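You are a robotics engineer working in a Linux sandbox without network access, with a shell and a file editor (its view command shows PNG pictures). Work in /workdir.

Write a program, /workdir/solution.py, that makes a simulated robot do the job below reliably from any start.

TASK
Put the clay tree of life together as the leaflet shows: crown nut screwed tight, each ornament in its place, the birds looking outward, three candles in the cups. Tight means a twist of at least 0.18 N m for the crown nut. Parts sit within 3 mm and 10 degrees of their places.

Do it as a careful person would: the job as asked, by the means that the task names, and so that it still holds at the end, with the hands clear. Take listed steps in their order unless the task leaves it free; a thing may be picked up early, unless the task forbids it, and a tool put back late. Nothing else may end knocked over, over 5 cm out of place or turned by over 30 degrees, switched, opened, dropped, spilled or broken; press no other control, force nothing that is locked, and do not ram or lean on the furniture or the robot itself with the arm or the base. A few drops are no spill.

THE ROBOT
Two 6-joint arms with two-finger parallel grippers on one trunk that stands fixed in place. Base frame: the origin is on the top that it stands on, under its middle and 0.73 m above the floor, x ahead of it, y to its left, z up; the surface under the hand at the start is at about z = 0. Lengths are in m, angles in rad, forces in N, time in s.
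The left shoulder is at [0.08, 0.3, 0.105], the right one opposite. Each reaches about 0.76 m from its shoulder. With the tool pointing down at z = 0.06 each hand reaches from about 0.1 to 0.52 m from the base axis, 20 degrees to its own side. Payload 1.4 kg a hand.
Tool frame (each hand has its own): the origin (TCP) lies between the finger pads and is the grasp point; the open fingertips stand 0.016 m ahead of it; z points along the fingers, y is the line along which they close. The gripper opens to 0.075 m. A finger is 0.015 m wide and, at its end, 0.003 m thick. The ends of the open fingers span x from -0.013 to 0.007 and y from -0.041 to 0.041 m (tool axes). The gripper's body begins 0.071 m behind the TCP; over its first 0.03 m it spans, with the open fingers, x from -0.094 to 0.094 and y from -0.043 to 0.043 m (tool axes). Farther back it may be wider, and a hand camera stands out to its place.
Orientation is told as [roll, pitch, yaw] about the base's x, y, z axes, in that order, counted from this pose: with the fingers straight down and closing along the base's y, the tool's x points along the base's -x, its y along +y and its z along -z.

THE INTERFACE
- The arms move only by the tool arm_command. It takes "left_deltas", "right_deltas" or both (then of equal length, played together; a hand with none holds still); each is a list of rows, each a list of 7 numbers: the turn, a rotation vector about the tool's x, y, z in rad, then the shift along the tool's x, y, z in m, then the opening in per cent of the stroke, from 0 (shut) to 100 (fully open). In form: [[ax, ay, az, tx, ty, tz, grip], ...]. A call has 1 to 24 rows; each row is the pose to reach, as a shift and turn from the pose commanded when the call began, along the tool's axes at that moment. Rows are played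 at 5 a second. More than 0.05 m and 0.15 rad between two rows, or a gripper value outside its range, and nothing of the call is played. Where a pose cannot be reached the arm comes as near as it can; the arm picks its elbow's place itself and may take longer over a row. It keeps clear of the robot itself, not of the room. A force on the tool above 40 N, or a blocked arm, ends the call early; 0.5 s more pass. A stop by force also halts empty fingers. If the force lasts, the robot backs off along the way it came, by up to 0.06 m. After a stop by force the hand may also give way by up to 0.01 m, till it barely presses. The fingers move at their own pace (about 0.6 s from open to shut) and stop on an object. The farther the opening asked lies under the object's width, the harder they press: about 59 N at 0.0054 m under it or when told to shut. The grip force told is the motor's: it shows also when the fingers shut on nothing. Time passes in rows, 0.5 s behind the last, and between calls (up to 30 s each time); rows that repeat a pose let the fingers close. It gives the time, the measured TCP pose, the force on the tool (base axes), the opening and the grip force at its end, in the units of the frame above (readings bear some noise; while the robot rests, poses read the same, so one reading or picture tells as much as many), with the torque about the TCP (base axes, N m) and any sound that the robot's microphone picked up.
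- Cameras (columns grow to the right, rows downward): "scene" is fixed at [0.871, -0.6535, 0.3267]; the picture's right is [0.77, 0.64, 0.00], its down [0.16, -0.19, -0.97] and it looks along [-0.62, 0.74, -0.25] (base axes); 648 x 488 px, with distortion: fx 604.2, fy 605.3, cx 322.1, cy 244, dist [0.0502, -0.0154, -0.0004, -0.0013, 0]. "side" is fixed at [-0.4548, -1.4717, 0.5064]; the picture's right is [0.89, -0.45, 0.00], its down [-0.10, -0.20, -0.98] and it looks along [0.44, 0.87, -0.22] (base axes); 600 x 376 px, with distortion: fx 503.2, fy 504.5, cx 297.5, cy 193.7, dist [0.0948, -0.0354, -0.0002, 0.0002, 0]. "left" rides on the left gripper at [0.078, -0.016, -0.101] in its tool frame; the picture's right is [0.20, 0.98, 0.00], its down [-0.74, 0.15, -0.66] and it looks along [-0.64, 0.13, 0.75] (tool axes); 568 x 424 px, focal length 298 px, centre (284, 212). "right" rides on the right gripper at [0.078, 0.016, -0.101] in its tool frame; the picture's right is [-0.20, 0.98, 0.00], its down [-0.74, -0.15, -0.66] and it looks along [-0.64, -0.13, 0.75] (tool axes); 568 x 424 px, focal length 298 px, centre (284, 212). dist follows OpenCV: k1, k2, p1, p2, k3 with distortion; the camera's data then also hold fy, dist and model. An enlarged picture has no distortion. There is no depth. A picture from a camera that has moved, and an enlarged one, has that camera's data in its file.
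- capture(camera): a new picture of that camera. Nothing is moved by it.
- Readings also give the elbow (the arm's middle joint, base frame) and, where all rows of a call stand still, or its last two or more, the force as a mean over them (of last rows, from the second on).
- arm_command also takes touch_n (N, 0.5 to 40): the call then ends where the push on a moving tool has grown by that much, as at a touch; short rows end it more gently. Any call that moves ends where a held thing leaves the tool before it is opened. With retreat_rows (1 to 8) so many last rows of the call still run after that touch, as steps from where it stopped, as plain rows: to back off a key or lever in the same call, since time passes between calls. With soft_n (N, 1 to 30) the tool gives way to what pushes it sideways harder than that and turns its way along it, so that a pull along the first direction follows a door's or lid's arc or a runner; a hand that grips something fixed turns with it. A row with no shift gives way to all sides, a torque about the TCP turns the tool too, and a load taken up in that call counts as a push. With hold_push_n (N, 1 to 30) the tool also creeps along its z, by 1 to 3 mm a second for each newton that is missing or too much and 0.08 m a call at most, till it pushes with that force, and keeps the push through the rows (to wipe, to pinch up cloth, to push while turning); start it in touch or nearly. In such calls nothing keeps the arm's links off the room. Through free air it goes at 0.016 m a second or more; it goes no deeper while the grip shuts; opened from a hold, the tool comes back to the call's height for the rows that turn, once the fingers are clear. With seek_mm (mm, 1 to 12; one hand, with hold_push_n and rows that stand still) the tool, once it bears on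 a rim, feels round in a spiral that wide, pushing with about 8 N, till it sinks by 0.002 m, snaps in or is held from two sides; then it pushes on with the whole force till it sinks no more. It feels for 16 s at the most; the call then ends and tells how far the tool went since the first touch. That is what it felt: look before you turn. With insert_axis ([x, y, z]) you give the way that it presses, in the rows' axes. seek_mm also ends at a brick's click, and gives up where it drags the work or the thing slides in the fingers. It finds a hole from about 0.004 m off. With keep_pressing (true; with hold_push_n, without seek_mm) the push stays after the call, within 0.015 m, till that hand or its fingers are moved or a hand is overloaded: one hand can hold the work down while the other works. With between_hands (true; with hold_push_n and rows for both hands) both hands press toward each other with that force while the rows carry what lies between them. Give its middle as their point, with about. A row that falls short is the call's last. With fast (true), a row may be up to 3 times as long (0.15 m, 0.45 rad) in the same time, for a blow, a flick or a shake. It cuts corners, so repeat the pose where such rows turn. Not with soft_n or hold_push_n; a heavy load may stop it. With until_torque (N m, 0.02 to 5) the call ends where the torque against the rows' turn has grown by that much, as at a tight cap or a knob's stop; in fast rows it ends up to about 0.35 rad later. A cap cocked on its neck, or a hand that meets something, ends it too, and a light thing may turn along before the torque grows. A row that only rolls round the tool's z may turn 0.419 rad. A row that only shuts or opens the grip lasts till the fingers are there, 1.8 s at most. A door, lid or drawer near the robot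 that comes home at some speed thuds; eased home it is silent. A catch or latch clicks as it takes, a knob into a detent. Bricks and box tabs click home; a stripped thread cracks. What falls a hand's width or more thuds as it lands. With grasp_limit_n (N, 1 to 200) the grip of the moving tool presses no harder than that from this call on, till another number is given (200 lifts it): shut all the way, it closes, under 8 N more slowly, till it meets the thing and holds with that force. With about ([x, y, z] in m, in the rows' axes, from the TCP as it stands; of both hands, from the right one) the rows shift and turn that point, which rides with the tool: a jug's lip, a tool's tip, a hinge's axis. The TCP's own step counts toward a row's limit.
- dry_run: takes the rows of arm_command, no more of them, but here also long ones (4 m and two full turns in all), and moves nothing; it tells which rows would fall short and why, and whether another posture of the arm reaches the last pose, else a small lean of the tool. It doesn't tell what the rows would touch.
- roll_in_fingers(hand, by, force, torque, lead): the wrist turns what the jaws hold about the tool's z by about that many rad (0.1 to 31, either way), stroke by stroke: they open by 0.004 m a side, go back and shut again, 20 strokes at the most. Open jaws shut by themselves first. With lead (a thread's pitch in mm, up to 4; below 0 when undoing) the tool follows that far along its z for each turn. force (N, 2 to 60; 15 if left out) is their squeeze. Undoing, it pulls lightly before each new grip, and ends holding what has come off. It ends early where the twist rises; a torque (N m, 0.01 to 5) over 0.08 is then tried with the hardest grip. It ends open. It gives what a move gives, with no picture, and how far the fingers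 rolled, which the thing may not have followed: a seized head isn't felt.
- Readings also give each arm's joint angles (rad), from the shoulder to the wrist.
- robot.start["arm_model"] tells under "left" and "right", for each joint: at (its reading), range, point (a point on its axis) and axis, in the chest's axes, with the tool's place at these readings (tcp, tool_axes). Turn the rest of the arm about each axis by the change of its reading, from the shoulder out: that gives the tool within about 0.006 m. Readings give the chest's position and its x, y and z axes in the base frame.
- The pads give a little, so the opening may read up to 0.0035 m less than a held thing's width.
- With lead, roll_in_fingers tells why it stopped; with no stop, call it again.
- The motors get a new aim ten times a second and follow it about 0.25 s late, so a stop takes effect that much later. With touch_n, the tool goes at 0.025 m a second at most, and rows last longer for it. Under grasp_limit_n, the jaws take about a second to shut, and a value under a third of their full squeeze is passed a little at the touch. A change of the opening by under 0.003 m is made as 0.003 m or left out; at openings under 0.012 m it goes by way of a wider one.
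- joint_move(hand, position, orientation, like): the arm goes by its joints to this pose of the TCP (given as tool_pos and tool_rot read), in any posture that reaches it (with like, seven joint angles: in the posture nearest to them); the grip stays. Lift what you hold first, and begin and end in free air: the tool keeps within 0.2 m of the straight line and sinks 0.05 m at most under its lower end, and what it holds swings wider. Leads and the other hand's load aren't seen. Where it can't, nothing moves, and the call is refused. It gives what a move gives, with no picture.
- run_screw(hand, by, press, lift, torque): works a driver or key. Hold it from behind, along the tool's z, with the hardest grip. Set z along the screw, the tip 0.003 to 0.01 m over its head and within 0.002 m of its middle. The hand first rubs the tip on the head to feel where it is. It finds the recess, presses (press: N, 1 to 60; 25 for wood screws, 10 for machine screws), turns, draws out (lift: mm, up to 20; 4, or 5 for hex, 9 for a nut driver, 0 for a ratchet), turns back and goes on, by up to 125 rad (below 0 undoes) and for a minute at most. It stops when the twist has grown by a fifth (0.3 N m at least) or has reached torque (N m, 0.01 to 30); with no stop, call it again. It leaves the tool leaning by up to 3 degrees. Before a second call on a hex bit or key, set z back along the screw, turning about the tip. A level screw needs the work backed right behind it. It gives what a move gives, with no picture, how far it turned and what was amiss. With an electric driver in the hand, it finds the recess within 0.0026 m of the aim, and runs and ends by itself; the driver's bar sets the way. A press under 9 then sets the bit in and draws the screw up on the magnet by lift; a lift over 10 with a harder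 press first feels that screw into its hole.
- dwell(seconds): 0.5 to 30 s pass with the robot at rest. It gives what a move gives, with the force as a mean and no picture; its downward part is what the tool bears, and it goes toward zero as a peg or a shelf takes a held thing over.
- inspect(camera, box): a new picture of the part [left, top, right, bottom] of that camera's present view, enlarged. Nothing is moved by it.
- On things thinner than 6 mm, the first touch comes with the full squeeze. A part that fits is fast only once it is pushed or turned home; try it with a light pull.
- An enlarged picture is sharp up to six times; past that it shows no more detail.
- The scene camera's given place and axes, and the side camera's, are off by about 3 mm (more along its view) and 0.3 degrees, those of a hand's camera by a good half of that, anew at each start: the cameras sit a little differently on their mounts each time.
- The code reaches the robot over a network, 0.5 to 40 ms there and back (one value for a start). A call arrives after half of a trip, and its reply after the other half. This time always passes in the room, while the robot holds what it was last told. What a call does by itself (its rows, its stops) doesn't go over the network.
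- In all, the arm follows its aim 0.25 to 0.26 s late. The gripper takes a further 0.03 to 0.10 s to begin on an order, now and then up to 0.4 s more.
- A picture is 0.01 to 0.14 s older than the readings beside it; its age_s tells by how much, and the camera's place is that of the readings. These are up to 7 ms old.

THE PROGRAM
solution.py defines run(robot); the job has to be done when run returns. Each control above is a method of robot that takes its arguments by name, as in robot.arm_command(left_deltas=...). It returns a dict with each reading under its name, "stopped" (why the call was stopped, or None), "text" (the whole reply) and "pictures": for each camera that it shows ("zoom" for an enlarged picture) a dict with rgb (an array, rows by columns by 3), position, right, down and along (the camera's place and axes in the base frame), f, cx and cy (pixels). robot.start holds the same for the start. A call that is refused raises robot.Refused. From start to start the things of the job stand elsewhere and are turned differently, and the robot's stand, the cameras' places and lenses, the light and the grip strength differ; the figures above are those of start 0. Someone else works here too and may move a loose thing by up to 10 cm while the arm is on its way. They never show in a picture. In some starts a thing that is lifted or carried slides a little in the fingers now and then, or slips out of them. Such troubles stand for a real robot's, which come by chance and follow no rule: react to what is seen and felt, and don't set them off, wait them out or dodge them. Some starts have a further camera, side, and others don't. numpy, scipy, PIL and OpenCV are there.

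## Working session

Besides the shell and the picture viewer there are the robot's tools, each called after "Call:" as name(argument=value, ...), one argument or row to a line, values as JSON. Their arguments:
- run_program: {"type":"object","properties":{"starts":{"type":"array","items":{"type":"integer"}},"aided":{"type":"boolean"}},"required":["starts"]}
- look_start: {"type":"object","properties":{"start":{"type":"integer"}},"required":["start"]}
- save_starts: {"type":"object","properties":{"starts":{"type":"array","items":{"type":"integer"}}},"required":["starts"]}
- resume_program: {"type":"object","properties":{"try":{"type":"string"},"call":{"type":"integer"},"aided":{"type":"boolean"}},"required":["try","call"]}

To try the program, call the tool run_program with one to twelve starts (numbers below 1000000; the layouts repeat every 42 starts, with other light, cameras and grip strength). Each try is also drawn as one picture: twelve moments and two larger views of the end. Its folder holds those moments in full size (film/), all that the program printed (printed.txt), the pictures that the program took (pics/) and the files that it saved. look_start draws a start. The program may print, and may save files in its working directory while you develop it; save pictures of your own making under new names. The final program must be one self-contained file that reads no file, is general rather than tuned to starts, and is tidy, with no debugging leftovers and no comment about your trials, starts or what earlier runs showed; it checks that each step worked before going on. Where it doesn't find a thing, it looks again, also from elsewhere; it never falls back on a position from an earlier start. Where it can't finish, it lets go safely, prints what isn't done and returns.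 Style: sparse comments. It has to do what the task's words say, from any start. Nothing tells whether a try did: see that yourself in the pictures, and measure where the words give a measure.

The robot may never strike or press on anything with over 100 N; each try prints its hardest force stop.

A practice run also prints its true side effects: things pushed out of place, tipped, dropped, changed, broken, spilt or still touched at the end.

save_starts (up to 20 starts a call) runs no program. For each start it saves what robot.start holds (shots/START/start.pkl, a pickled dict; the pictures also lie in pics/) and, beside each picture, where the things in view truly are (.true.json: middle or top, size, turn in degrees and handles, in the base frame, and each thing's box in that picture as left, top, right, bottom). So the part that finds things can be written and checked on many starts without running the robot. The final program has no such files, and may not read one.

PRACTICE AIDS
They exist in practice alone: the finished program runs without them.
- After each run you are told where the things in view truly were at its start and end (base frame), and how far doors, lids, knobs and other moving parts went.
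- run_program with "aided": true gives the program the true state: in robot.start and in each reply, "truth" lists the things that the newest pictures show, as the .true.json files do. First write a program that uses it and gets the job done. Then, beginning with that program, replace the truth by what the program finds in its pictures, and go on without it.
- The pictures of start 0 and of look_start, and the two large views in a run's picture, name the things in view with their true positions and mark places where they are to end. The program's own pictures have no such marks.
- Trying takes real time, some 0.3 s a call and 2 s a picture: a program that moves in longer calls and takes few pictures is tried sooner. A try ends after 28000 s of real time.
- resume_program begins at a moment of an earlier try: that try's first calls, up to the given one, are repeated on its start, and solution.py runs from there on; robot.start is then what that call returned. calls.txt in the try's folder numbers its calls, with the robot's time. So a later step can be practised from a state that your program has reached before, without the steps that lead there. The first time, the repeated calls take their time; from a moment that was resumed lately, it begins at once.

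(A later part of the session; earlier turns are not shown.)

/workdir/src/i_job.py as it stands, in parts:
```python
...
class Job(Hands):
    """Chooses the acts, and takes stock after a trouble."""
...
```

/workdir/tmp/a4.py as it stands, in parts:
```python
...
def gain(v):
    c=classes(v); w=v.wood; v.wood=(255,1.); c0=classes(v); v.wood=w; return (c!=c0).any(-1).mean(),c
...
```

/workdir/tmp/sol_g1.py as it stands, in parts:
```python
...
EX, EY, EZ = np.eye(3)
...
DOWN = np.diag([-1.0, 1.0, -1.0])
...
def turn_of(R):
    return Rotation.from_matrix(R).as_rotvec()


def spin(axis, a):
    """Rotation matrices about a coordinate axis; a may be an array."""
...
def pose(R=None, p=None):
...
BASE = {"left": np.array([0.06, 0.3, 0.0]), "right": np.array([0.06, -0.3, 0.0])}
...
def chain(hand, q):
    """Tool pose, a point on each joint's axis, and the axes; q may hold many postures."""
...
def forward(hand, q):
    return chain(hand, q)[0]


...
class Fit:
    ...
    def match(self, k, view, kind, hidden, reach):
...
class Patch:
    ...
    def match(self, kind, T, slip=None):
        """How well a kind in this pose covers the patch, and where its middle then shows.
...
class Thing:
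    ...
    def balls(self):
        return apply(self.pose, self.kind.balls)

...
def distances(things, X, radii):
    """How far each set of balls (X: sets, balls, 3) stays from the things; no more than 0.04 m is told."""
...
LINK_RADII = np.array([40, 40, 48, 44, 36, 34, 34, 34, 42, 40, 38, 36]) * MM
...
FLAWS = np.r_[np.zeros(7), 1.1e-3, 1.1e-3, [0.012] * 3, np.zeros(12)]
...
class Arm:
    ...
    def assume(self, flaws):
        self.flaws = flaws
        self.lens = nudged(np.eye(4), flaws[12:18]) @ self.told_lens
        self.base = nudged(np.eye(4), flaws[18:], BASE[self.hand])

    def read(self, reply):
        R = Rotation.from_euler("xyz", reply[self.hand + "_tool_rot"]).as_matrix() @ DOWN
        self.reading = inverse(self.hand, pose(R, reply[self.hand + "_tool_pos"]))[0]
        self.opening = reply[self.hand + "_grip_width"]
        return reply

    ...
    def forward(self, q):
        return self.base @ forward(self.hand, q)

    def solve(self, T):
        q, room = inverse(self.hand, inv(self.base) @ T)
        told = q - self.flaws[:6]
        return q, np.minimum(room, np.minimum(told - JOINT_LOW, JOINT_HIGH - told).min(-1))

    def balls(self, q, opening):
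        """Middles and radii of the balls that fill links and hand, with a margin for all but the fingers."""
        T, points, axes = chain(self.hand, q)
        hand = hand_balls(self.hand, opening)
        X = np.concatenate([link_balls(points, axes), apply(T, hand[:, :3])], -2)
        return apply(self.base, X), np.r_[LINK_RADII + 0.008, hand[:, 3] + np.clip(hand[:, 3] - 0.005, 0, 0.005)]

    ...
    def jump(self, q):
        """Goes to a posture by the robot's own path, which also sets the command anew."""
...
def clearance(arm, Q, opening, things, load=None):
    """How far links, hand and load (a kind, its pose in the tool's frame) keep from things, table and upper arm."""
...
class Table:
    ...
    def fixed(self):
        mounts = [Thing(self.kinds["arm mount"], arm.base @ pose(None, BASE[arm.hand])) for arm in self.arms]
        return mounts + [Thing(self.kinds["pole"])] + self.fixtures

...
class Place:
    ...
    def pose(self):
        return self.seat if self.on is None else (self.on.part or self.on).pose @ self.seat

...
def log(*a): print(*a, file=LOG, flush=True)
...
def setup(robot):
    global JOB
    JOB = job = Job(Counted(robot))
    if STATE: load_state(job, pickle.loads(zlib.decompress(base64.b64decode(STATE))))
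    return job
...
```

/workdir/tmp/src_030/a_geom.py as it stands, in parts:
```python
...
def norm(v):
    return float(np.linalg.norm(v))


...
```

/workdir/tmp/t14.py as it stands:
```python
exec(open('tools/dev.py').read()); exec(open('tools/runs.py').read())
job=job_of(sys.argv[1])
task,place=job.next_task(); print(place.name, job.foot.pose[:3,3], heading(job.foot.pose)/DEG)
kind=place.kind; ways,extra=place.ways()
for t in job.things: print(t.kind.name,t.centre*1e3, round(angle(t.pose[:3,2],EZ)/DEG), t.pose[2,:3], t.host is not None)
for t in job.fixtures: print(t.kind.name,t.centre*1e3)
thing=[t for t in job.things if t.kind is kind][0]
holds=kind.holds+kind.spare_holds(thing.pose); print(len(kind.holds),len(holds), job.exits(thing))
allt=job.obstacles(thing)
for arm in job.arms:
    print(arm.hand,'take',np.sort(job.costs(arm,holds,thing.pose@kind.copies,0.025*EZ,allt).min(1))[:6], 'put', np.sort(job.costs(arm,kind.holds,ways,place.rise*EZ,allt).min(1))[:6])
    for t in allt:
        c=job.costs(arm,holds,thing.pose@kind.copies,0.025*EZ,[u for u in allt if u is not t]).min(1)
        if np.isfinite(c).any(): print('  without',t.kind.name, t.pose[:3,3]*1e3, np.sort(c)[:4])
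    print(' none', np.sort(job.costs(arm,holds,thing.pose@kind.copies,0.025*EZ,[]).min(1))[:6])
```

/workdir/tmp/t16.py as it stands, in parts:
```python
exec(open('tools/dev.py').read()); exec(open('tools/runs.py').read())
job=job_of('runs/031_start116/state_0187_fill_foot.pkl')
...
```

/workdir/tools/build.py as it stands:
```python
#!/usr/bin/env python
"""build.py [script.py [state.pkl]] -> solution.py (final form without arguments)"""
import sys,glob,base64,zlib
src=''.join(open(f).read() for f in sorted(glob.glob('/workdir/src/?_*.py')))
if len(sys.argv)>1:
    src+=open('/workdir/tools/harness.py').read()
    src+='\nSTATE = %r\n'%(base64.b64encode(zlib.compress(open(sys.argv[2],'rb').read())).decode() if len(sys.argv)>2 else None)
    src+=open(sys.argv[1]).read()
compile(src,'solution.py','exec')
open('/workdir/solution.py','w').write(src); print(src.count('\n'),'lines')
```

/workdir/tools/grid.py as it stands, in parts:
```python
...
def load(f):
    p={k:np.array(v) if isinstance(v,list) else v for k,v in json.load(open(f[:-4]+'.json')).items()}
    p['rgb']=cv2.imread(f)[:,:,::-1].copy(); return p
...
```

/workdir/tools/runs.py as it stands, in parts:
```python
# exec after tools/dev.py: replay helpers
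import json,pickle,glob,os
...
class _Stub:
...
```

```bash
cd /workdir && cat > tmp/t17.py <<'EOF'
import glob,re,sys,collections
rows=[]
for f in sorted(glob.glob(sys.argv[1])):
    cur=None
    for l in open(f):
        m=re.match(r'  carry (.*?) \[.*in part (\d+) on table \d+ -> (.*?) \[',l)
        if m: cur=[f.split('/')[1],m[1],int(m[2]),m[3],0,None,[]]; rows.append(cur)
        if cur and l.startswith('    descend'): cur[4]+=1
        if cur and l.startswith('    post') and cur[5] is None: cur[5]=l[4:].split('[call')[0].strip()
rows=[r for r in rows if r[4]]
print(len(rows),collections.Counter(r[4] for r in rows))
for r in rows:
    if r[4]>1: print(r[:6])
EOF
python tmp/t17.py 'runs/03[01]_*/log.txt'
cat > tmp/dbg_map.py <<'EOF'
def run(robot):
    job = setup(robot); rng = np.random.default_rng(0); out = []
    for arm in job.arms: arm.jump(arm.home)
    arm = job.arms[0]; arm.assume(0 * FLAWS); start = arm.aim
    N = 400000
    r, a = rng.uniform(0.05, 0.28, N), rng.uniform(-2.0, 2.0, N)
    at = np.c_[BASE['left'][0] + r * np.cos(a), BASE['left'][1] + r * np.sin(a), rng.uniform(0.016, 0.22, N) * rng.uniform(0.3, 1, N) + 0.01]
    T = pose(spin(2, rng.uniform(-np.pi, np.pi, N)) @ spin(1, rng.uniform(0, 1.2, N)) @ spin(2, rng.uniform(-np.pi, np.pi, N)) @ DOWN, at)
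    Q, room = arm.solve(T); Q, T = Q[room > 0.03], T[room > 0.03]
    Q, T = Q[:30000], T[:30000]
    c = np.concatenate([clearance(arm, q, 0.04, job.fixed()) for q in np.array_split(Q, 15)])
    pick = np.flatnonzero((c > -0.005) & (c < 0.035))[:900]; log(len(Q), len(pick))
    for k in pick:
        way = forward('left', np.linspace(arm.home, Q[k], 7)[1:])
        rows = [[*turn_of(D[:3, :3]).tolist(), *D[:3, 3].tolist(), 53.0] for D in inv(start) @ way]
        try: text = robot.dry_run(left_deltas=rows)['text']
        except robot.Refused as e: text = 'REFUSED ' + str(e)
        out.append((Q[k], c[k], text))
    pickle.dump(out, open('map.pkl', 'wb'))
EOF
python tools/build.py tmp/dbg_map.py
```

```text
231 Counter({1: 218, 2: 10, 5: 2, 3: 1})
['030_start45', 'teal bird', 69, 'teal bird', 5, 'post 2 [-123.5  156.    32.2] own [ -97.2 -102.9   35.6]']
['030_start58', 'pink flower', 20, 'pink flower', 2, 'post 2 [-143.3 -219.9   54.4] own [-43.6 102.8 113.7]']
['030_start71', 'orange flower', 20, 'orange flower', 2, 'post 2 [-294.4  -85.8   76.1] own [-16.3 104.8 115.6]']
['030_start74', 'crown nut', 30, 'crown nut', 2, 'post 2 [ 21.6 289.7  45. ] own [-114.8  -30.7   85.3]']
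['031_start60', 'pomegranate', 10, 'front left pomegranate', 5, 'post 2 [-267.7  124.8  146.4] own [ 25.6 -98.6 133.3]']
['031_start60', 'cactus', 10, 'back right cactus', 2, 'post 2 [-111.4 -217.5   39.6] own [-99.4   0.2 140. ]']
['031_start60', 'teal bird', 83, 'teal bird', 2, 'post 2 [-211.6 -160.4  115.5] own [-48.6 120.3  -2. ]']
['031_start68', 'pomegranate', 10, 'front right pomegranate', 2, 'post 2 [-266.1 -119.7   53.4] own [ 12.6  95.5 127.7]']
['031_start73', 'yellow bird', 30, 'yellow bird', 3, 'post 2 [ 86.8 237.6  51.7] own [  9.5 -19.1 180.8]']
['031_start88', 'pomegranate', 40, 'front right pomegranate', 2, 'post 2 [-55.6 288.5  55. ] own [-110.8  -58.9   64.6]']
['031_start88', 'yellow bird', 83, 'yellow bird', 2, 'post 2 [-254.3 -108.2   63.1] own [-14.8 127.7   0.8]']
['031_start93', 'teal bird', 69, 'teal bird', 2, 'post 2 [ -63.8 -277.2   44.7] own [-85.2  71.1 154.8]']
['031_start93', 'yellow bird', 75, 'yellow bird', 2, 'post 2 [ -92.4 -243.7   41.8] own [-95.8  87.4  -2.3]']
2619 lines
```

Call:
resume_program(
  try="031_start116",
  call=2,
)

```text
start 116: the program ran to its end; ended at 23 s after 904 calls; force stops 0; side effects: none; picture: runs/034_start116/film.png
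truly, at the start (base frame, m): tree foot middle [0.276, -0.126, 0.075], turned -87.0 degrees; long bough middle [0.464, 0.226, 0.031], turned 90.0 degrees; trunk bead middle [0.376, 0.061, 0.018], turned 159.0 degrees; short bough middle [0.394, -0.41, 0.021], turned -166.0 degrees; clay cactus middle [0.134, -0.029, 0.026], turned 94.0 degrees; clay pomegranate middle [0.154, 0.28, 0.02], turned 170.0 degrees; clay flower middle [0.056, 0.169, 0.016], turned -84.0 degrees; clay bird middle [0.409, -0.072, 0.007], turned -168.0 degrees; clay bird middle [0.414, -0.008, 0.015], turned 7.0 degrees; clay flower middle [0.13, 0.131, 0.016], turned 26.0 degrees; clay cactus middle [0.131, 0.037, 0.026], turned -126.0 degrees; clay pomegranate middle [0.384, 0.244, 0.02], turned 7.0 degrees; purple candle middle [0.159, -0.179, 0.034], turned 83.0 degrees; purple candle middle [0.139, -0.373, 0.034], turned -41.0 degrees; purple candle middle [0.392, -0.299, 0.034], turned 27.0 degrees; crown nut middle [0.278, -0.249, 0.017], turned -83.0 degrees
truly, at the end (base frame, m): tree foot middle [0.276, -0.126, 0.075], turned -87.0 degrees; long bough middle [0.464, 0.226, 0.031], turned 90.0 degrees; trunk bead middle [0.376, 0.061, 0.018], turned 159.0 degrees; short bough middle [0.394, -0.41, 0.021], turned -166.0 degrees; clay cactus middle [0.134, -0.029, 0.026], turned 94.0 degrees; clay pomegranate middle [0.154, 0.28, 0.02], turned 170.0 degrees; clay flower middle [0.056, 0.169, 0.016], turned -84.0 degrees; clay bird middle [0.409, -0.072, 0.007], turned -168.0 degrees; clay bird middle [0.414, -0.008, 0.015], turned 7.0 degrees; clay flower middle [0.13, 0.131, 0.016], turned 26.0 degrees; clay cactus middle [0.131, 0.037, 0.026], turned -126.0 degrees; clay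 pomegranate middle [0.384, 0.244, 0.02], turned 7.0 degrees; purple candle middle [0.159, -0.179, 0.034], turned 83.0 degrees; purple candle middle [0.139, -0.373, 0.034], turned -41.0 degrees; purple candle middle [0.392, -0.299, 0.034], turned 27.0 degrees; crown nut middle [0.278, -0.249, 0.017], turned -83.0 degrees
```

```bash
cd /workdir && cat > tmp/t18.py <<'EOF'
exec(open('tools/dev.py').read()); exec(open('tools/runs.py').read())
import re,collections
out=pickle.load(open('runs/034_start116/map.pkl','rb'))
print(collections.Counter(re.sub(r'[-\d.]+','#',t)[:170] for q,c,t in out).most_common(6))
job=Job(_Stub()); arm=job.arms[0]; arm.assume(0*FLAWS)
Q=np.array([o[0] for o in out]); c=np.array([o[1] for o in out]); bad=np.array(['body' in o[2] for o in out])
X,radii=arm.balls(Q,0.04)
body=slice(len(LINK_RADII)-2,len(LINK_RADII)+19)
own=(np.linalg.norm(X[:,body,None]-X[:,None,:3],axis=-1)-radii[body,None]-radii[:3]).min((1,2))
fx=job.fixed(); mount=distances(fx[:1],X,radii); pole_=distances(fx[2:],X,radii)
print('bad',bad.sum(),'of',len(bad))
for name,v in (('own',own),('mount',mount),('pole',pole_),('elbow',-Q[:,2]/10)):
    print(name,'bad pct',np.percentile(v[bad],[0,50,90,100])*1e3,'good',np.percentile(v[~bad],[0,10,50,100])*1e3)
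T=arm.forward(Q)
for k in np.flatnonzero(bad&(c>0))[:25]: print(Q[k],(T[k,:3,3]-BASE['left'])*1e3,round(own[k]*1e3),round(mount[k]*1e3),round(pole_[k]*1e3),re.findall(r'short by [\d.]+',out[k][2])[-1:])
EOF
python tmp/t18.py; grep -n "def arm_mount" -A8 src/b_shapes.py; sed -n 118,128p src/a_geom.py
```

```text
[('every row is in reach', 634), ("left hand would fall short: row # (row #: the arm would meet the robot's body; short by # m and # rad; no clear posture reaches the last pose from here; it does with the ", 144), ("left hand would fall short: row # (row #: the arm would meet the robot's body; short by # m and # rad; no clear posture reaches the last pose from here)", 66), ('left hand would fall short: row # (row #: joint # at its end (# is at the shoulder); short by # m and # rad; another posture of the arm reaches the last pose)', 20), ("left hand would fall short: row # (row #: the arm would meet the robot's body; short by # m and # rad; another posture of the arm reaches the last pose)", 13), ("left hand would fall short: row #, # (row #: the arm would meet the robot's body; short by # m and # rad; no clear posture reaches the last pose from here)", 7)]
bad 237 of 900
own bad pct [ -3.66  81.44 101.2  135.04] good [ -2.25  27.04  96.92 165.37]
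mount bad pct [-4.58  5.09 27.52 40.  ] good [-4.6  12.05 27.45 40.  ]
pole bad pct [-4.5 40.  40.  40. ] good [-4.39 22.49 40.   40.  ]
elbow bad pct [-291.2  -245.28 -230.41 -192.24] good [-300.45 -269.71 -233.33 -149.9 ]
[ 0.81 -0.69  2.34  1.49 -0.   -1.95] [ 51.57 112.8  107.96] 67 1 40 ['short by 0.004']
[-1.87 -0.08  2.36  1.34  0.15 -0.56] [ 22.53 -93.2   61.72] 21 2 4 ['short by 0.038']
[ 1.4  -0.54  2.41  1.19 -0.23 -0.28] [ 45.61 107.    76.  ] 17 2 40 ['short by 0.035']
[-0.23 -0.75  2.42  1.27  0.06 -0.72] [111.18  14.07  92.69] 43 3 40 ['short by 0.009']
[ 0.02 -0.3   2.62  1.13  0.43 -1.38] [ 88.25 109.94  38.61] 87 10 40 ['short by 0.012']
[-1.39 -0.47  2.51  1.11 -0.    0.89] [ -12.18 -122.93   43.74] 100 7 40 ['short by 0.044']
[-0.18 -0.55  2.6   1.08  0.08  1.73] [128.01 -54.83  27.02] 92 22 40 ['short by 0.006']
[ 2.28 -0.35  2.72  0.76 -0.78  0.86] [ 30.54 180.55  50.25] 92 23 40 ['short by 0.009']
[-0.34  0.37  2.34  1.44  0.41 -1.91] [131.66  63.13  29.03] 75 23 40 ['short by 0.025']
[-2.27 -0.19  2.    1.4   0.19 -0.34] [ -71.2  -156.03  133.76] 26 40 40 ['short by 0.066']
[-1.2   0.29  2.29  1.35 -0.44  0.18] [ -40.42 -110.48   57.29] 18 7 40 ['short by 0.071']
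[ 2.01 -0.21  2.38  1.14 -0.19  0.62] [ -2.92 138.02  50.93] 80 20 40 ['short by 0.015']
[-1.4  -0.07  2.24  1.28 -0.64 -1.85] [ -33.18 -185.95   54.18] 114 40 6 ['short by 0.073']
[ 0.94 -0.2   2.33  1.25  0.05  0.38] [72.48 85.71 60.69] 42 13 40 ['short by 0.009']
[-0.51 -0.28  2.37  1.4   0.45  0.41] [91.15 12.85 85.31] 13 11 40 ['short by 0.011']
[-0.97  0.01  2.35  1.32 -0.02 -0.68] [ 67.36 -56.17  48.58] 34 2 40 ['short by 0.027']
[ 0.05 -0.17  2.51  1.27 -0.41  1.29] [  91.86 -101.16   56.55] 87 15 40 ['short by 0.011']
[ 0.11 -0.53  2.39  1.41 -0.43  1.62] [126.13 -96.27 116.41] 85 9 40 ['short by 0.004']
[-0.44 -0.47  2.42  1.34  0.21 -1.62] [140.82  19.59  79.63] 91 16 40 ['short by 0.003']
[ 0.11 -0.31  2.33  1.14  0.   -0.08] [136.39  18.26  64.57] 29 2 40 ['short by 0.01']
[ 1.12 -0.35  2.58  0.89  0.34 -0.69] [-17.91 153.27  28.5 ] 77 15 40 ['short by 0.021']
[-2.32 -0.35  2.42  0.83  0.18 -1.32] [ -94.52 -207.67   62.71] 128 40 21 ['short by 0.064']
[ 0.96 -0.54  2.46  1.18  0.06 -1.13] [ 31.99 132.59  67.01] 99 27 40 ['short by 0.014']
[-1.06 -0.24  2.4   1.38  0.45  1.2 ] [ 72.17 -56.21  58.32] 77 10 40 ['short by 0.003']
[ 0.37 -0.41  2.31  1.26 -0.01 -0.09] [108.23  44.17  84.34] 8 21 40 ['short by 0.006']
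157:def arm_mount():
158-    plate = [(-100, 0), (100, 0), (100, 22), (45, 70), (-45, 70), (-100, 22)]
159-    return [Piece(DARK, [(x, y, z) for x in (-37, 37) for y, z in plate]), lathe(DARK, [(45, 0), (45, 70), (55, 80), (55, 145)], sides=12)]
160-
161-
162-def pole():
163-    return [lathe(DARK, [(57, 0), (57, 105)], sides=12), lathe(DARK, [(32, 105), (32, 600)], sides=12)]
# ---------------------------------------------------------------- arm kinematics
# Joints are counted alike for both arms: yaw, shoulder, elbow, wrist pitch, wrist side tilt, roll.

SIDE = {"left": 1.0, "right": -1.0}
BASE = {"left": np.array([0.06, 0.3, 0.0]), "right": np.array([0.06, -0.3, 0.0])}
SHOULDER = np.array([0.02, 0.0, 0.105])
UPPER_ARM, FOREARM, WRIST_DROP = 0.264, np.array([0.245, 0.0, 0.06]), 0.074
WRIST_TO_TCP = np.array([0.044, 0.0, 0.1663])
JOINT_LOW = np.array([-2.58, -1.536, 0.035, -1.536, -1.536, -2.059])
JOINT_HIGH = np.array([2.58, 2.059, 3.054, 1.536, 1.536, 2.059])
```

```bash
cd /workdir && cat >> tmp/t18.py <<'EOF'
print('----')
ok=(c>0.0005)&~np.array(['joint' in o[2] and 'body' not in o[2] for o in out])
Tn,pts,axes=chain('left',Q)
def seg(P,a,b):
    d=b-a; t=np.clip(((P-a)*d).sum(-1)/(d*d).sum(-1),0,1); return np.linalg.norm(P-a-t[...,None]*d,axis=-1)
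feats={}
for x in (-0.07,-0.04,0,0.04,0.08):
  for y in (0,):
    for z in (0.016,0,-0.03,-0.06,-0.09,-0.12,-0.16):
        P=(Tn@[x,y,z,1])[:,:3]
        for h in (0.03,0.06,0.105,0.15): feats['base',h,x,z]=seg(P,BASE['left']+0,BASE['left']+h*EZ)
        feats['upper',x,z]=seg(P,pts[:,1],pts[:,2])
        feats['pole',x,z]=seg(P,0*EZ,0.6*EZ)
        for h in (0.03,0.06,0.105): feats['beam',h,x,z]=seg(P,np.array([0.06,0.3,h]),np.array([0.06,-0.3,h])); feats['beam0',h,x,z]=seg(P,np.array([0.0,0.3,h]),np.array([0.0,-0.3,h]))
left=ok.copy()
print(ok.sum(),(ok&bad).sum())
for it in range(6):
    best=(0,)
    for k,v in feats.items():
        i=np.flatnonzero(left); i=i[np.argsort(v[i])]; gain=np.cumsum(np.where(bad[i],1,-1.0)); j=np.argmax(gain)
        if gain[j]>best[0]: best=(gain[j],k,v[i[j]],bad[i[:j+1]].sum(),(~bad[i[:j+1]]).sum())
    if len(best)==1: break
    print(best); left&=feats[best[1]]>best[2]
print((left&bad).sum(),'bad left')
for k in np.flatnonzero(left&bad)[:14]: print(Q[k],(T[k,:3,3]-BASE['left'])*1e3,re.findall(r'short by [\d.]+',out[k][2])[-1:])
EOF
python tmp/t18.py | sed -n '/----/,$p'
```

```text
----
742 150
(np.float64(63.0), ('base', 0.06, -0.04, -0.03), np.float64(0.14077380979437368), np.int64(80), np.int64(17))
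(np.float64(7.0), ('beam0', 0.03, -0.07, -0.03), np.float64(0.06522867076564451), np.int64(7), np.int64(0))
(np.float64(6.0), ('base', 0.105, 0, -0.09), np.float64(0.12784577020665733), np.int64(19), np.int64(13))
(np.float64(3.0), ('beam0', 0.105, -0.04, -0.06), np.float64(0.039097410465478384), np.int64(4), np.int64(1))
(np.float64(3.0), ('pole', 0, -0.03), np.float64(0.10002266046743873), np.int64(4), np.int64(1))
(np.float64(2.0), ('base', 0.105, 0.08, -0.06), np.float64(0.05687081988733729), np.int64(2), np.int64(0))
34 bad left
[ 2.28 -0.35  2.72  0.76 -0.78  0.86] [ 30.54 180.55  50.25] ['short by 0.009']
[-2.27 -0.19  2.    1.4   0.19 -0.34] [ -71.2  -156.03  133.76] ['short by 0.066']
[ 2.01 -0.21  2.38  1.14 -0.19  0.62] [ -2.92 138.02  50.93] ['short by 0.015']
[ 0.94 -0.2   2.33  1.25  0.05  0.38] [72.48 85.71 60.69] ['short by 0.009']
[ 0.11 -0.53  2.39  1.41 -0.43  1.62] [126.13 -96.27 116.41] ['short by 0.004']
[ 0.11 -0.31  2.33  1.14  0.   -0.08] [136.39  18.26  64.57] ['short by 0.01']
[ 1.12 -0.35  2.58  0.89  0.34 -0.69] [-17.91 153.27  28.5 ] ['short by 0.021']
[-2.32 -0.35  2.42  0.83  0.18 -1.32] [ -94.52 -207.67   62.71] ['short by 0.064']
[ 0.96 -0.54  2.46  1.18  0.06 -1.13] [ 31.99 132.59  67.01] ['short by 0.014']
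[ 1.43  0.05  2.27  1.26  0.33 -0.32] [-49.92 125.79  57.6 ] ['short by 0.028']
[-1.53 -0.03  2.2   1.36  0.2   1.55] [  -4.6  -155.07   53.29] ['short by 0.01']
[-1.98 -0.36  2.21  1.11 -0.19 -1.31] [ -74.72 -198.76   98.62] ['short by 0.076']
[ 1.52  0.12  2.16  1.38 -0.3  -1.39] [ 14.44 146.78  43.26] ['short by 0.005']
[1.06 0.29 2.19 1.41 0.03 0.49] [63.33 80.55 51.35] ['short by 0.022']
```

```bash
cd /workdir && grep "sent" runs/032_start116/log.txt | awk '$NF>885' | cut -c1-100; awk '$1>=441 && $1<=446' runs/032_start116/calls.txt | tr '\n' ' '; python - <<'EOF'
import pickle,numpy as np,re
np.set_printoptions(precision=2,suppress=True,linewidth=170)
for q,c,t in [o for o in pickle.load(open('/workdir/runs/034_start116/map.pkl','rb')) if 'at its end' in o[2]][:6]: print(q,t[27:110])
EOF
ls runs/031_start52/state*yellow*; python tmp/t14.py $(ls runs/031_start52/state*fill_yellow*|head -1) | grep -v "True$"; grep -n "yellow bird" runs/031_start52/log.txt | grep -v "sits\|fit_load\|TROUB\|^.*FILL\|RECOVER" | cut -c1-170 | head -24
```

```text
      sent left 16 off mm 15 deg 2.6 least room 0.113 c 436 text 938
      sent left 4 off mm 19 deg 1.6 least room 0.292 c 442 text 930
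      sent left 3 off mm 28 deg 2.2 least room 0.382 c 444 text 927
      sent left 3 off mm 37 deg 2.6 least room 0.376 c 445 text 924
441 565.6 s inspect 442 566.6 s arm_command 443 566.6 s inspect 444 567.4 s arm_command 445 568.1 s arm_command 446 569.7 s arm_command [ 2.25 -0.5   2.47  0.98 -0.27  1.61]  row 6 (row 6: joint 6 at its end (1 is at the shoulder); short by 0.031 m and 2.49
[-2.1  -0.45  2.44  1.29  0.52 -0.89]  row 6 (row 6: joint 6 at its end (1 is at the shoulder); short by 0.02 m and 2.845
[-1.98 -1.01  2.52  0.95  0.26 -1.2 ]  row 6 (row 6: joint 4 at its end (1 is at the shoulder); short by 0.045 m and 3.84
[ 2.52  0.13  2.3   1.09 -0.36  1.04]  row 6 (row 6: joint 6 at its end (1 is at the shoulder); short by 0.03 m and 2.862
[-1.6  -0.33  1.74  1.5  -0.17 -1.92]  row 6 (row 6: joint 4 at its end (1 is at the shoulder); short by 0.055 m and 3.52
[-2.29 -0.77  2.8   0.82  0.41 -1.61]  row 5, 6 (row 5: joint 6 at its end (1 is at the shoulder); short by 0.041 m and 2
runs/031_start52/state_0755_fill_yellow_bird.pkl
runs/031_start52/state_0755_recover_yellow_bird.pkl
runs/031_start52/state_0768_fill_yellow_bird.pkl
runs/031_start52/state_0768_recover_yellow_bird.pkl
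runs/031_start52/state_0781_fill_yellow_bird.pkl
runs/031_start52/state_0781_recover_yellow_bird.pkl
runs/031_start52/state_0794_fill_yellow_bird.pkl
runs/031_start52/state_0794_recover_yellow_bird.pkl
runs/031_start52/state_0807_fill_yellow_bird.pkl
runs/031_start52/state_0832_fill_yellow_bird.pkl
runs/031_start52/state_0862_straighten_yellow_bird.pkl
runs/031_start52/state_0876_straighten_yellow_bird.pkl
runs/031_start52/state_0892_straighten_yellow_bird.pkl
yellow bird [ 0.35 -0.01 -0.  ] -125.91330878685359
foot [347.35 -10.35  74.5 ] 0 [-0. -0.  1.] False
yellow bird [236.03 250.43  14.63] 117 [ 0.03 -0.89 -0.45] False
candle [231.8   -4.95  34.  ] 0 [ 0. -0.  1.] False
candle [ 488.27 -215.19   34.  ] 0 [-0.  0.  1.] False
candle [ 227.38 -399.16   34.  ] 0 [0. 0. 1.] False
leaflet [642.49  31.36 130.  ]
pin rack [310. 265.  10.]
candle rack [ 321. -268.   10.]
110 169 [array([0.  , 0.  , 0.03])]
left take [inf inf inf inf inf inf] put [0.41 0.41 0.42 0.42 0.43 0.44]
  without arm mount [ 79.75 298.22  -1.13] [0.65  inf  inf  inf]
  without pin rack [310. 265.   0.] [0.65 0.66 0.66 0.66]
 none [0.65 0.65 0.66 0.66 0.66 0.66]
right take [inf inf inf inf inf inf] put [0.42 0.44 0.44 0.44 0.45 0.45]
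  without pin rack [310. 265.   0.] [0.55 0.57 0.63 0.75]
 none [0.55 0.57 0.63 0.75 0.86 1.81]
43:      15 rec1 yellow bird 0.76 [234.9 248.5  19.4] tilt 121 low 3.0
61:      33 rec2 yellow bird 0.79 [236.  250.4  16.5] tilt 117 low 1.9
788:      364 rec1 yellow bird 0.75 [234.2 251.8  15.2] tilt 118 low 0.2
789:      365 rec2 yellow bird 0.77 [234.9 250.   16.7] tilt 118 low 1.7
798:      367 rec1 yellow bird 0.75 [234.7 250.8  15.4] tilt 118 low 0.5
799:      368 rec2 yellow bird 0.77 [235.6 250.   16.5] tilt 117 low 1.6
808:      370 rec1 yellow bird 0.75 [235.2 251.1  15.3] tilt 120 low -0.4
809:      371 rec2 yellow bird 0.77 [235.3 249.9  16.2] tilt 117 low 1.5
818:      373 rec1 yellow bird 0.77 [235.  250.9  15.4] tilt 118 low 0.2
819:      374 rec2 yellow bird 0.77 [234.6 250.2  17.1] tilt 118 low 2.0
822:  carry yellow bird [234.6 250.2  15.1] tilt 118 left cost 14.38 w 40.0 in part 94 on table 30 -> free spot [258.9 116.6  21.1] [call 807 t 1186 real 1925]
823:       locate yellow bird 1 0.78 deg [0.2 1.2 0.3] mm [2.  0.4 0.8] d375 c810
824:       locate yellow bird 2 0.75 deg [-0.5  0.6  0. ] mm [-0.4  0.1 -0.1] d376 c813
825:       locate yellow bird 2 0.74 deg [ 0.2 -0.2 -0. ] mm [ 0.3  0.1 -0.2] d377 c815
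835:      382 rec1 yellow bird 0.84 [236.4 104.9   7.8] tilt 89 low 0.6
836:      383 rec2 yellow bird 0.85 [237.4 105.4   9.1] tilt 90 low 1.8
839:  carry yellow bird [237.4 105.4   7.2] tilt 90 right cost 4.26 w 8.6 in part 62 on table 40 -> yellow bird [316.5 -52.2 138.7] [call 832 t 1224 real 1963]
840:       locate yellow bird 1 0.65 deg [ 0.  -1.  -0.3] mm [0.7 2.3 0.2] d384 c835
841:       locate yellow bird 2 0.62 deg [-0.2  0.4  0.1] mm [ 0.  -0.9  0.8] d385 c838
842:       locate yellow bird 2 0.57 deg [-0.1  0.2 -0. ] mm [-0.1 -0.3  0.2] d386 c841
868:STRAIGHTEN yellow bird [call 862 t 1264 real 2016]
870:       locate yellow bird 1 0.7 deg [-1.  -0.2  1.1] mm [-0.5 -0.4  0.6] d397 c866
871:       locate yellow bird 2 0.62 deg [0.9 0.2 0.1] mm [-0.3  1.4 -0.1] d398 c868
872:       locate yellow bird 2 0.64 deg [ 0.   0.1 -0.4] mm [-0.1 -0.2 -0.1] d399 c871
```

```bash
cd /workdir && wc -l src/*.py && cat src/e_arm.py
```

```text
   184 src/a_geom.py
   163 src/b_shapes.py
   387 src/c_vision.py
   240 src/d_world.py
   204 src/e_arm.py
   122 src/f_plan.py
   379 src/g_eyes.py
   433 src/h_hands.py
   367 src/i_job.py
  2479 total


# ---------------------------------------------------------------- arms

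STROKE = 0.075
FRICTION_LAG = np.array([0.7, 3.0, 2.5, 7.0, 6.5, 6.5]) * 1e-3
# What the readings hide: joint offsets, sag per N m, turn and shift of the camera, turn and shift of the base.
FLAWS = np.r_[np.zeros(7), 1.1e-3, 1.1e-3, [0.012] * 3, np.zeros(12)]
FLAW_SPREAD = np.r_[[0.015] * 3, [0.05] * 3, 1e-5, 4e-4, 4e-4, [4e-3] * 3, [3e-3] * 3, [1.5e-3] * 3, [0.01] * 3, [8e-3] * 3]


def gravity_torques(hand, q):
    T, points, axes = chain(hand, q)
    masses = [(1, 1.4, (points[..., 1, :] + points[..., 2, :]) / 2), (2, 1.0, (points[..., 2, :] + points[..., 3, :]) / 2),
              (3, 0.8, (points[..., 3, :] + points[..., 4, :]) / 2), (5, 0.78, (T @ [-0.033, 0, -0.101, 1])[..., :3])]
    torques = np.zeros(np.shape(q))
    for last, mass, at in masses:
        lever = at[..., None, :] - points
        torques += (np.arange(6) <= last) * 9.81 * mass * (lever[..., 0] * axes[..., 1] - lever[..., 1] * axes[..., 0])
    return torques


class Arm:
    """One arm, moved and read in true joints and poses."""

    def __init__(self, robot, hand):
        self.robot, self.hand = robot, hand
        self.side = SIDE[hand]
        self.home = np.array([0.35 * self.side, -0.3, 1.5, 1.2, 0, 0])
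        self.grip, self.load, self.held, self.trail = STROKE, None, np.eye(4), self.home
        self.bias, self.sense = np.zeros(6), np.zeros(6)
        self.reply = self.read(robot.start)
        self.aim = forward(hand, self.reading)
        self.wide = View(robot.capture(camera=hand)["pictures"][hand])
        self.told_lens = inv(self.aim) @ self.wide.pose
        self.screen = painted(self.wide, self.fingers(self.aim), 1) >= 0
        self.window = ~grown(np.pad(self.screen[1:-1, 1:-1], 1, constant_values=True), 26)
        self.sightings = []
        self.assume(FLAWS)

    def assume(self, flaws):
        self.flaws = flaws
        self.lens = nudged(np.eye(4), flaws[12:18]) @ self.told_lens
        self.base = nudged(np.eye(4), flaws[18:], BASE[self.hand])

    def read(self, reply):
        R = Rotation.from_euler("xyz", reply[self.hand + "_tool_rot"]).as_matrix() @ DOWN
        self.reading = inverse(self.hand, pose(R, reply[self.hand + "_tool_pos"]))[0]
        self.opening = reply[self.hand + "_grip_width"]
        return reply

    def hidden(self, q):
        return self.flaws[:6] + self.flaws[6:12] * gravity_torques(self.hand, q)

    @property
    def q(self):
        return self.reading + self.hidden(self.reading)

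    @property
    def tool(self):
        return self.forward(self.q)

    def forward(self, q):
        return self.base @ forward(self.hand, q)

    def solve(self, T):
        q, room = inverse(self.hand, inv(self.base) @ T)
        told = q - self.flaws[:6]
        return q, np.minimum(room, np.minimum(told - JOINT_LOW, JOINT_HIGH - told).min(-1))

    def balls(self, q, opening):
        """Middles and radii of the balls that fill links and hand, with a margin for all but the fingers."""
        T, points, axes = chain(self.hand, q)
        hand = hand_balls(self.hand, opening)
        X = np.concatenate([link_balls(points, axes), apply(T, hand[:, :3])], -2)
        return apply(self.base, X), np.r_[LINK_RADII + 0.008, hand[:, 3] + np.clip(hand[:, 3] - 0.005, 0, 0.005)]

    def fingers(self, tool=None):
        tool = self.tool if tool is None else tool
        return [(shape, tool @ pose(None, [0, side * self.opening / 2, 0])) for side, shape in HAND.items()]

    def look(self, around=None, margin=0.0):
        """A picture, enlarged on the given points if there are any."""
        if around is None:
            view = View(self.robot.capture(camera=self.hand)["pictures"][self.hand])
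        else:
            X, size = np.maximum(apply(inv(self.tool @ self.lens), around), [-9, -9, 0.03]), self.wide.size
            uv = np.clip(self.wide.pixels(X), 0, size)
            share = np.clip(((np.ptp(uv, axis=0) + 2 * margin * self.wide.f / X[:, 2].mean()) / size).max(), 1 / 6, 1)
            low = np.clip((uv.min(0) + uv.max(0) - share * size) / 2, 0, (1 - share) * size)
            box = [int(v) for v in np.r_[low, low + share * size]]
            view = View(self.robot.inspect(camera=self.hand, box=box)["pictures"]["zoom"])
        self.reading = inverse(self.hand, view.pose @ inv(self.told_lens))[0]
        view.pose = self.camera(self.reading)
        return view

    def camera(self, reading):
        return self.forward(reading + self.hidden(reading)) @ self.lens

    def has_in_view(self, cameras, X):
        """Which points each camera pose shows from near by, clear of the open hand and of the picture's edges."""
        local = apply(inv(cameras), X)
        at = np.clip(self.wide.pixels(local), 0, self.wide.size - 1).astype(int)
        return self.window[at[..., 1], at[..., 0]] & (local[..., 2] > 0.1) & (np.linalg.norm(local, axis=-1) < 0.58)

    def jump(self, q):
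        """Goes to a posture by the robot's own path, which also sets the command anew."""
        told = q - self.hidden(q)
        self.sense = np.sign(told - self.reading)
        self.aim = forward(self.hand, told)
        angles = Rotation.from_matrix(self.aim[:3, :3] @ DOWN).as_euler("xyz")
        self.read(self.robot.joint_move(hand=self.hand, position=self.aim[:3, 3].tolist(), orientation=angles.tolist(),
                                        like=joints_to_reading(self.hand, told)))
        self.bias = np.zeros(6)

    def send(self, aims, **options):
        """Plays commanded tool poses; tells whether they ran to their end."""
        lead = gap(self.aim, aims[0])
        count = int(max(norm(lead[:3]) / 0.14, norm(lead[3:]) / 0.048)) + 1
        aims = [nudged(self.aim, lead * k / count) for k in range(1, count)] + aims
        for first in range(0, len(aims), 24):
            part = aims[first:first + 24]
            rows = [[*turn_of(D[:3, :3]).tolist(), *D[:3, 3].tolist(), float(np.clip(100 * self.grip / STROKE, 0, 100))]
                    for D in inv(self.aim) @ np.array(part)]
            self.reply = self.read(self.robot.arm_command(**{self.hand + "_deltas": rows}, **options))
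            self.aim = part[-1]
            if self.reply["stopped"]:
                self.aim = forward(self.hand, self.reading + self.bias)
                return False
        return True

    def follow(self, postures, pace=1.0, rest=1, free=True, **options):
        """Goes through postures, ahead of the joints' friction. Only a move that ends in free air shows the sag."""
        corners = np.vstack([self.q, postures])
        path = np.vstack([np.linspace(a, b, int(np.abs(b - a).max() / 0.02) + 1, endpoint=False)
                          for a, b in zip(corners, corners[1:])] + [corners[-1]])
        T = forward(self.hand, path)
        turns = Rotation.from_matrix(T[1:, :3, :3] @ np.swapaxes(T[:-1, :3, :3], 1, 2)).magnitude()
        effort = np.max([np.linalg.norm(np.diff(T[:, :3, 3], axis=0), axis=1) / 0.042, turns / 0.118,
                         np.abs(np.diff(path, axis=0)).max(1) / 0.16], 0)
        done = np.r_[0, np.cumsum(effort / pace + 1e-9)]
        for count in itertools.count(1):
            steps = np.minimum(1, np.minimum(np.arange(1, count + 1) * 0.6, np.arange(count, 0, -1) * 0.4))
            if steps.sum() >= done[-1]:
                break
        rows = np.array([np.interp(np.cumsum(steps) / steps.sum() * done[-1], done, joint) for joint in path.T]).T
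        rows -= self.hidden(rows - self.flaws[:6])
        aims, anchor = [], self.reading
        for q in rows:
            moved = ((q - anchor) * self.sense > 0) | (np.abs(q - anchor) > 0.3 * FRICTION_LAG)
            self.sense, anchor = np.where(moved, np.sign(q - anchor), self.sense), np.where(moved, q, anchor)
            aims.append(forward(self.hand, np.clip(anchor + self.bias + FRICTION_LAG * self.sense, JOINT_LOW, JOINT_HIGH)))
        whole = self.send(aims + aims[-1:] * rest, **options)
        if whole and free:
            self.bias += 0.7 * np.clip(anchor - self.reading, -0.05, 0.05)
        return whole

    def line(self, T, pace=0.5, about=None, **options):
        """Goes straight to a tool pose; about is a point of the tool that is to move straight."""
        start, about = self.tool, np.zeros(3) if about is None else about
        x = np.r_[gap(start, T)[:3], apply(T, about) - apply(start, about)]
        count = int(max(norm(x[:3]) / 0.05, norm(x[3:]) / 0.008)) + 1
        poses = np.array([nudged(start, x * k / count, apply(start, about)) for k in range(1, count + 1)])
        return self.follow(np.clip(self.solve(poses)[0], JOINT_LOW, JOINT_HIGH), pace, **options)

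    def settle(self, T, tolerance, about=None, tries=3, **options):
        about = np.zeros(3) if about is None else about
        for _ in range(tries):
            if norm(apply(T, about) - apply(self.tool, about)) < tolerance and norm(gap(self.tool, T)[:3]) < 0.03:
                break
            if not self.line(T, 0.4, about, **options):
                return False
        return True

    def jaws(self, opening, squeeze=None, rows=1):
        self.grip = min(opening, STROKE)
        self.send([self.aim] * rows, **({} if squeeze is None else {"grasp_limit_n": squeeze}))


def calibrate(arm, foot, movable):
    """Finds the arm's flaws from its sightings (joint readings, the foot's pose in the camera's frame, weights, and where
    the foot stood, None if where it is now). Returns the foot's pose, which may shift only if it is movable, and the
    worst of the sightings' misses, in standard deviations."""
    readings, seen, weights, stood = zip(*arm.sightings)
    readings, middle = np.array(readings), pose(None, foot.kind.centre)
    torques, seen = gravity_torques(arm.hand, readings), np.array(seen) @ middle
    whitening = np.swapaxes(np.linalg.cholesky(inv(inv(weights) + inv(information(2.5e-3, 6e-4)))), 1, 2)
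    spread = np.r_[FLAW_SPREAD, np.array([0.3, 0.05, 0.05]) * (1 if movable else 1e-4)]

    def placed(x):
        return nudged(foot.pose, np.r_[0, 0, x[24:], 0])

    def misses(y):
        x = y * spread
        arm.assume(FLAWS + x[:24])
        found = arm.forward(readings + arm.flaws[:6] + arm.flaws[6:12] * torques) @ arm.lens @ seen
        true = np.array([placed(x) if T is None else T for T in stood]) @ middle
        off = np.c_[Rotation.from_matrix((found @ inv(true))[:, :3, :3]).as_rotvec(), (found - true)[:, :3, 3]]
        off = (whitening @ off[..., None])[..., 0]
        return np.r_[(off / (1 + (off ** 2).sum(1, keepdims=True) / 40) ** 0.25).ravel(), y]

    y = least_squares(misses, np.r_[(arm.flaws - FLAWS) / FLAW_SPREAD, 0, 0, 0], max_nfev=15).x
    worst = np.linalg.norm(misses(y)[:-len(y)].reshape(-1, 6), axis=1).max()
    return placed(y * spread), worst
```

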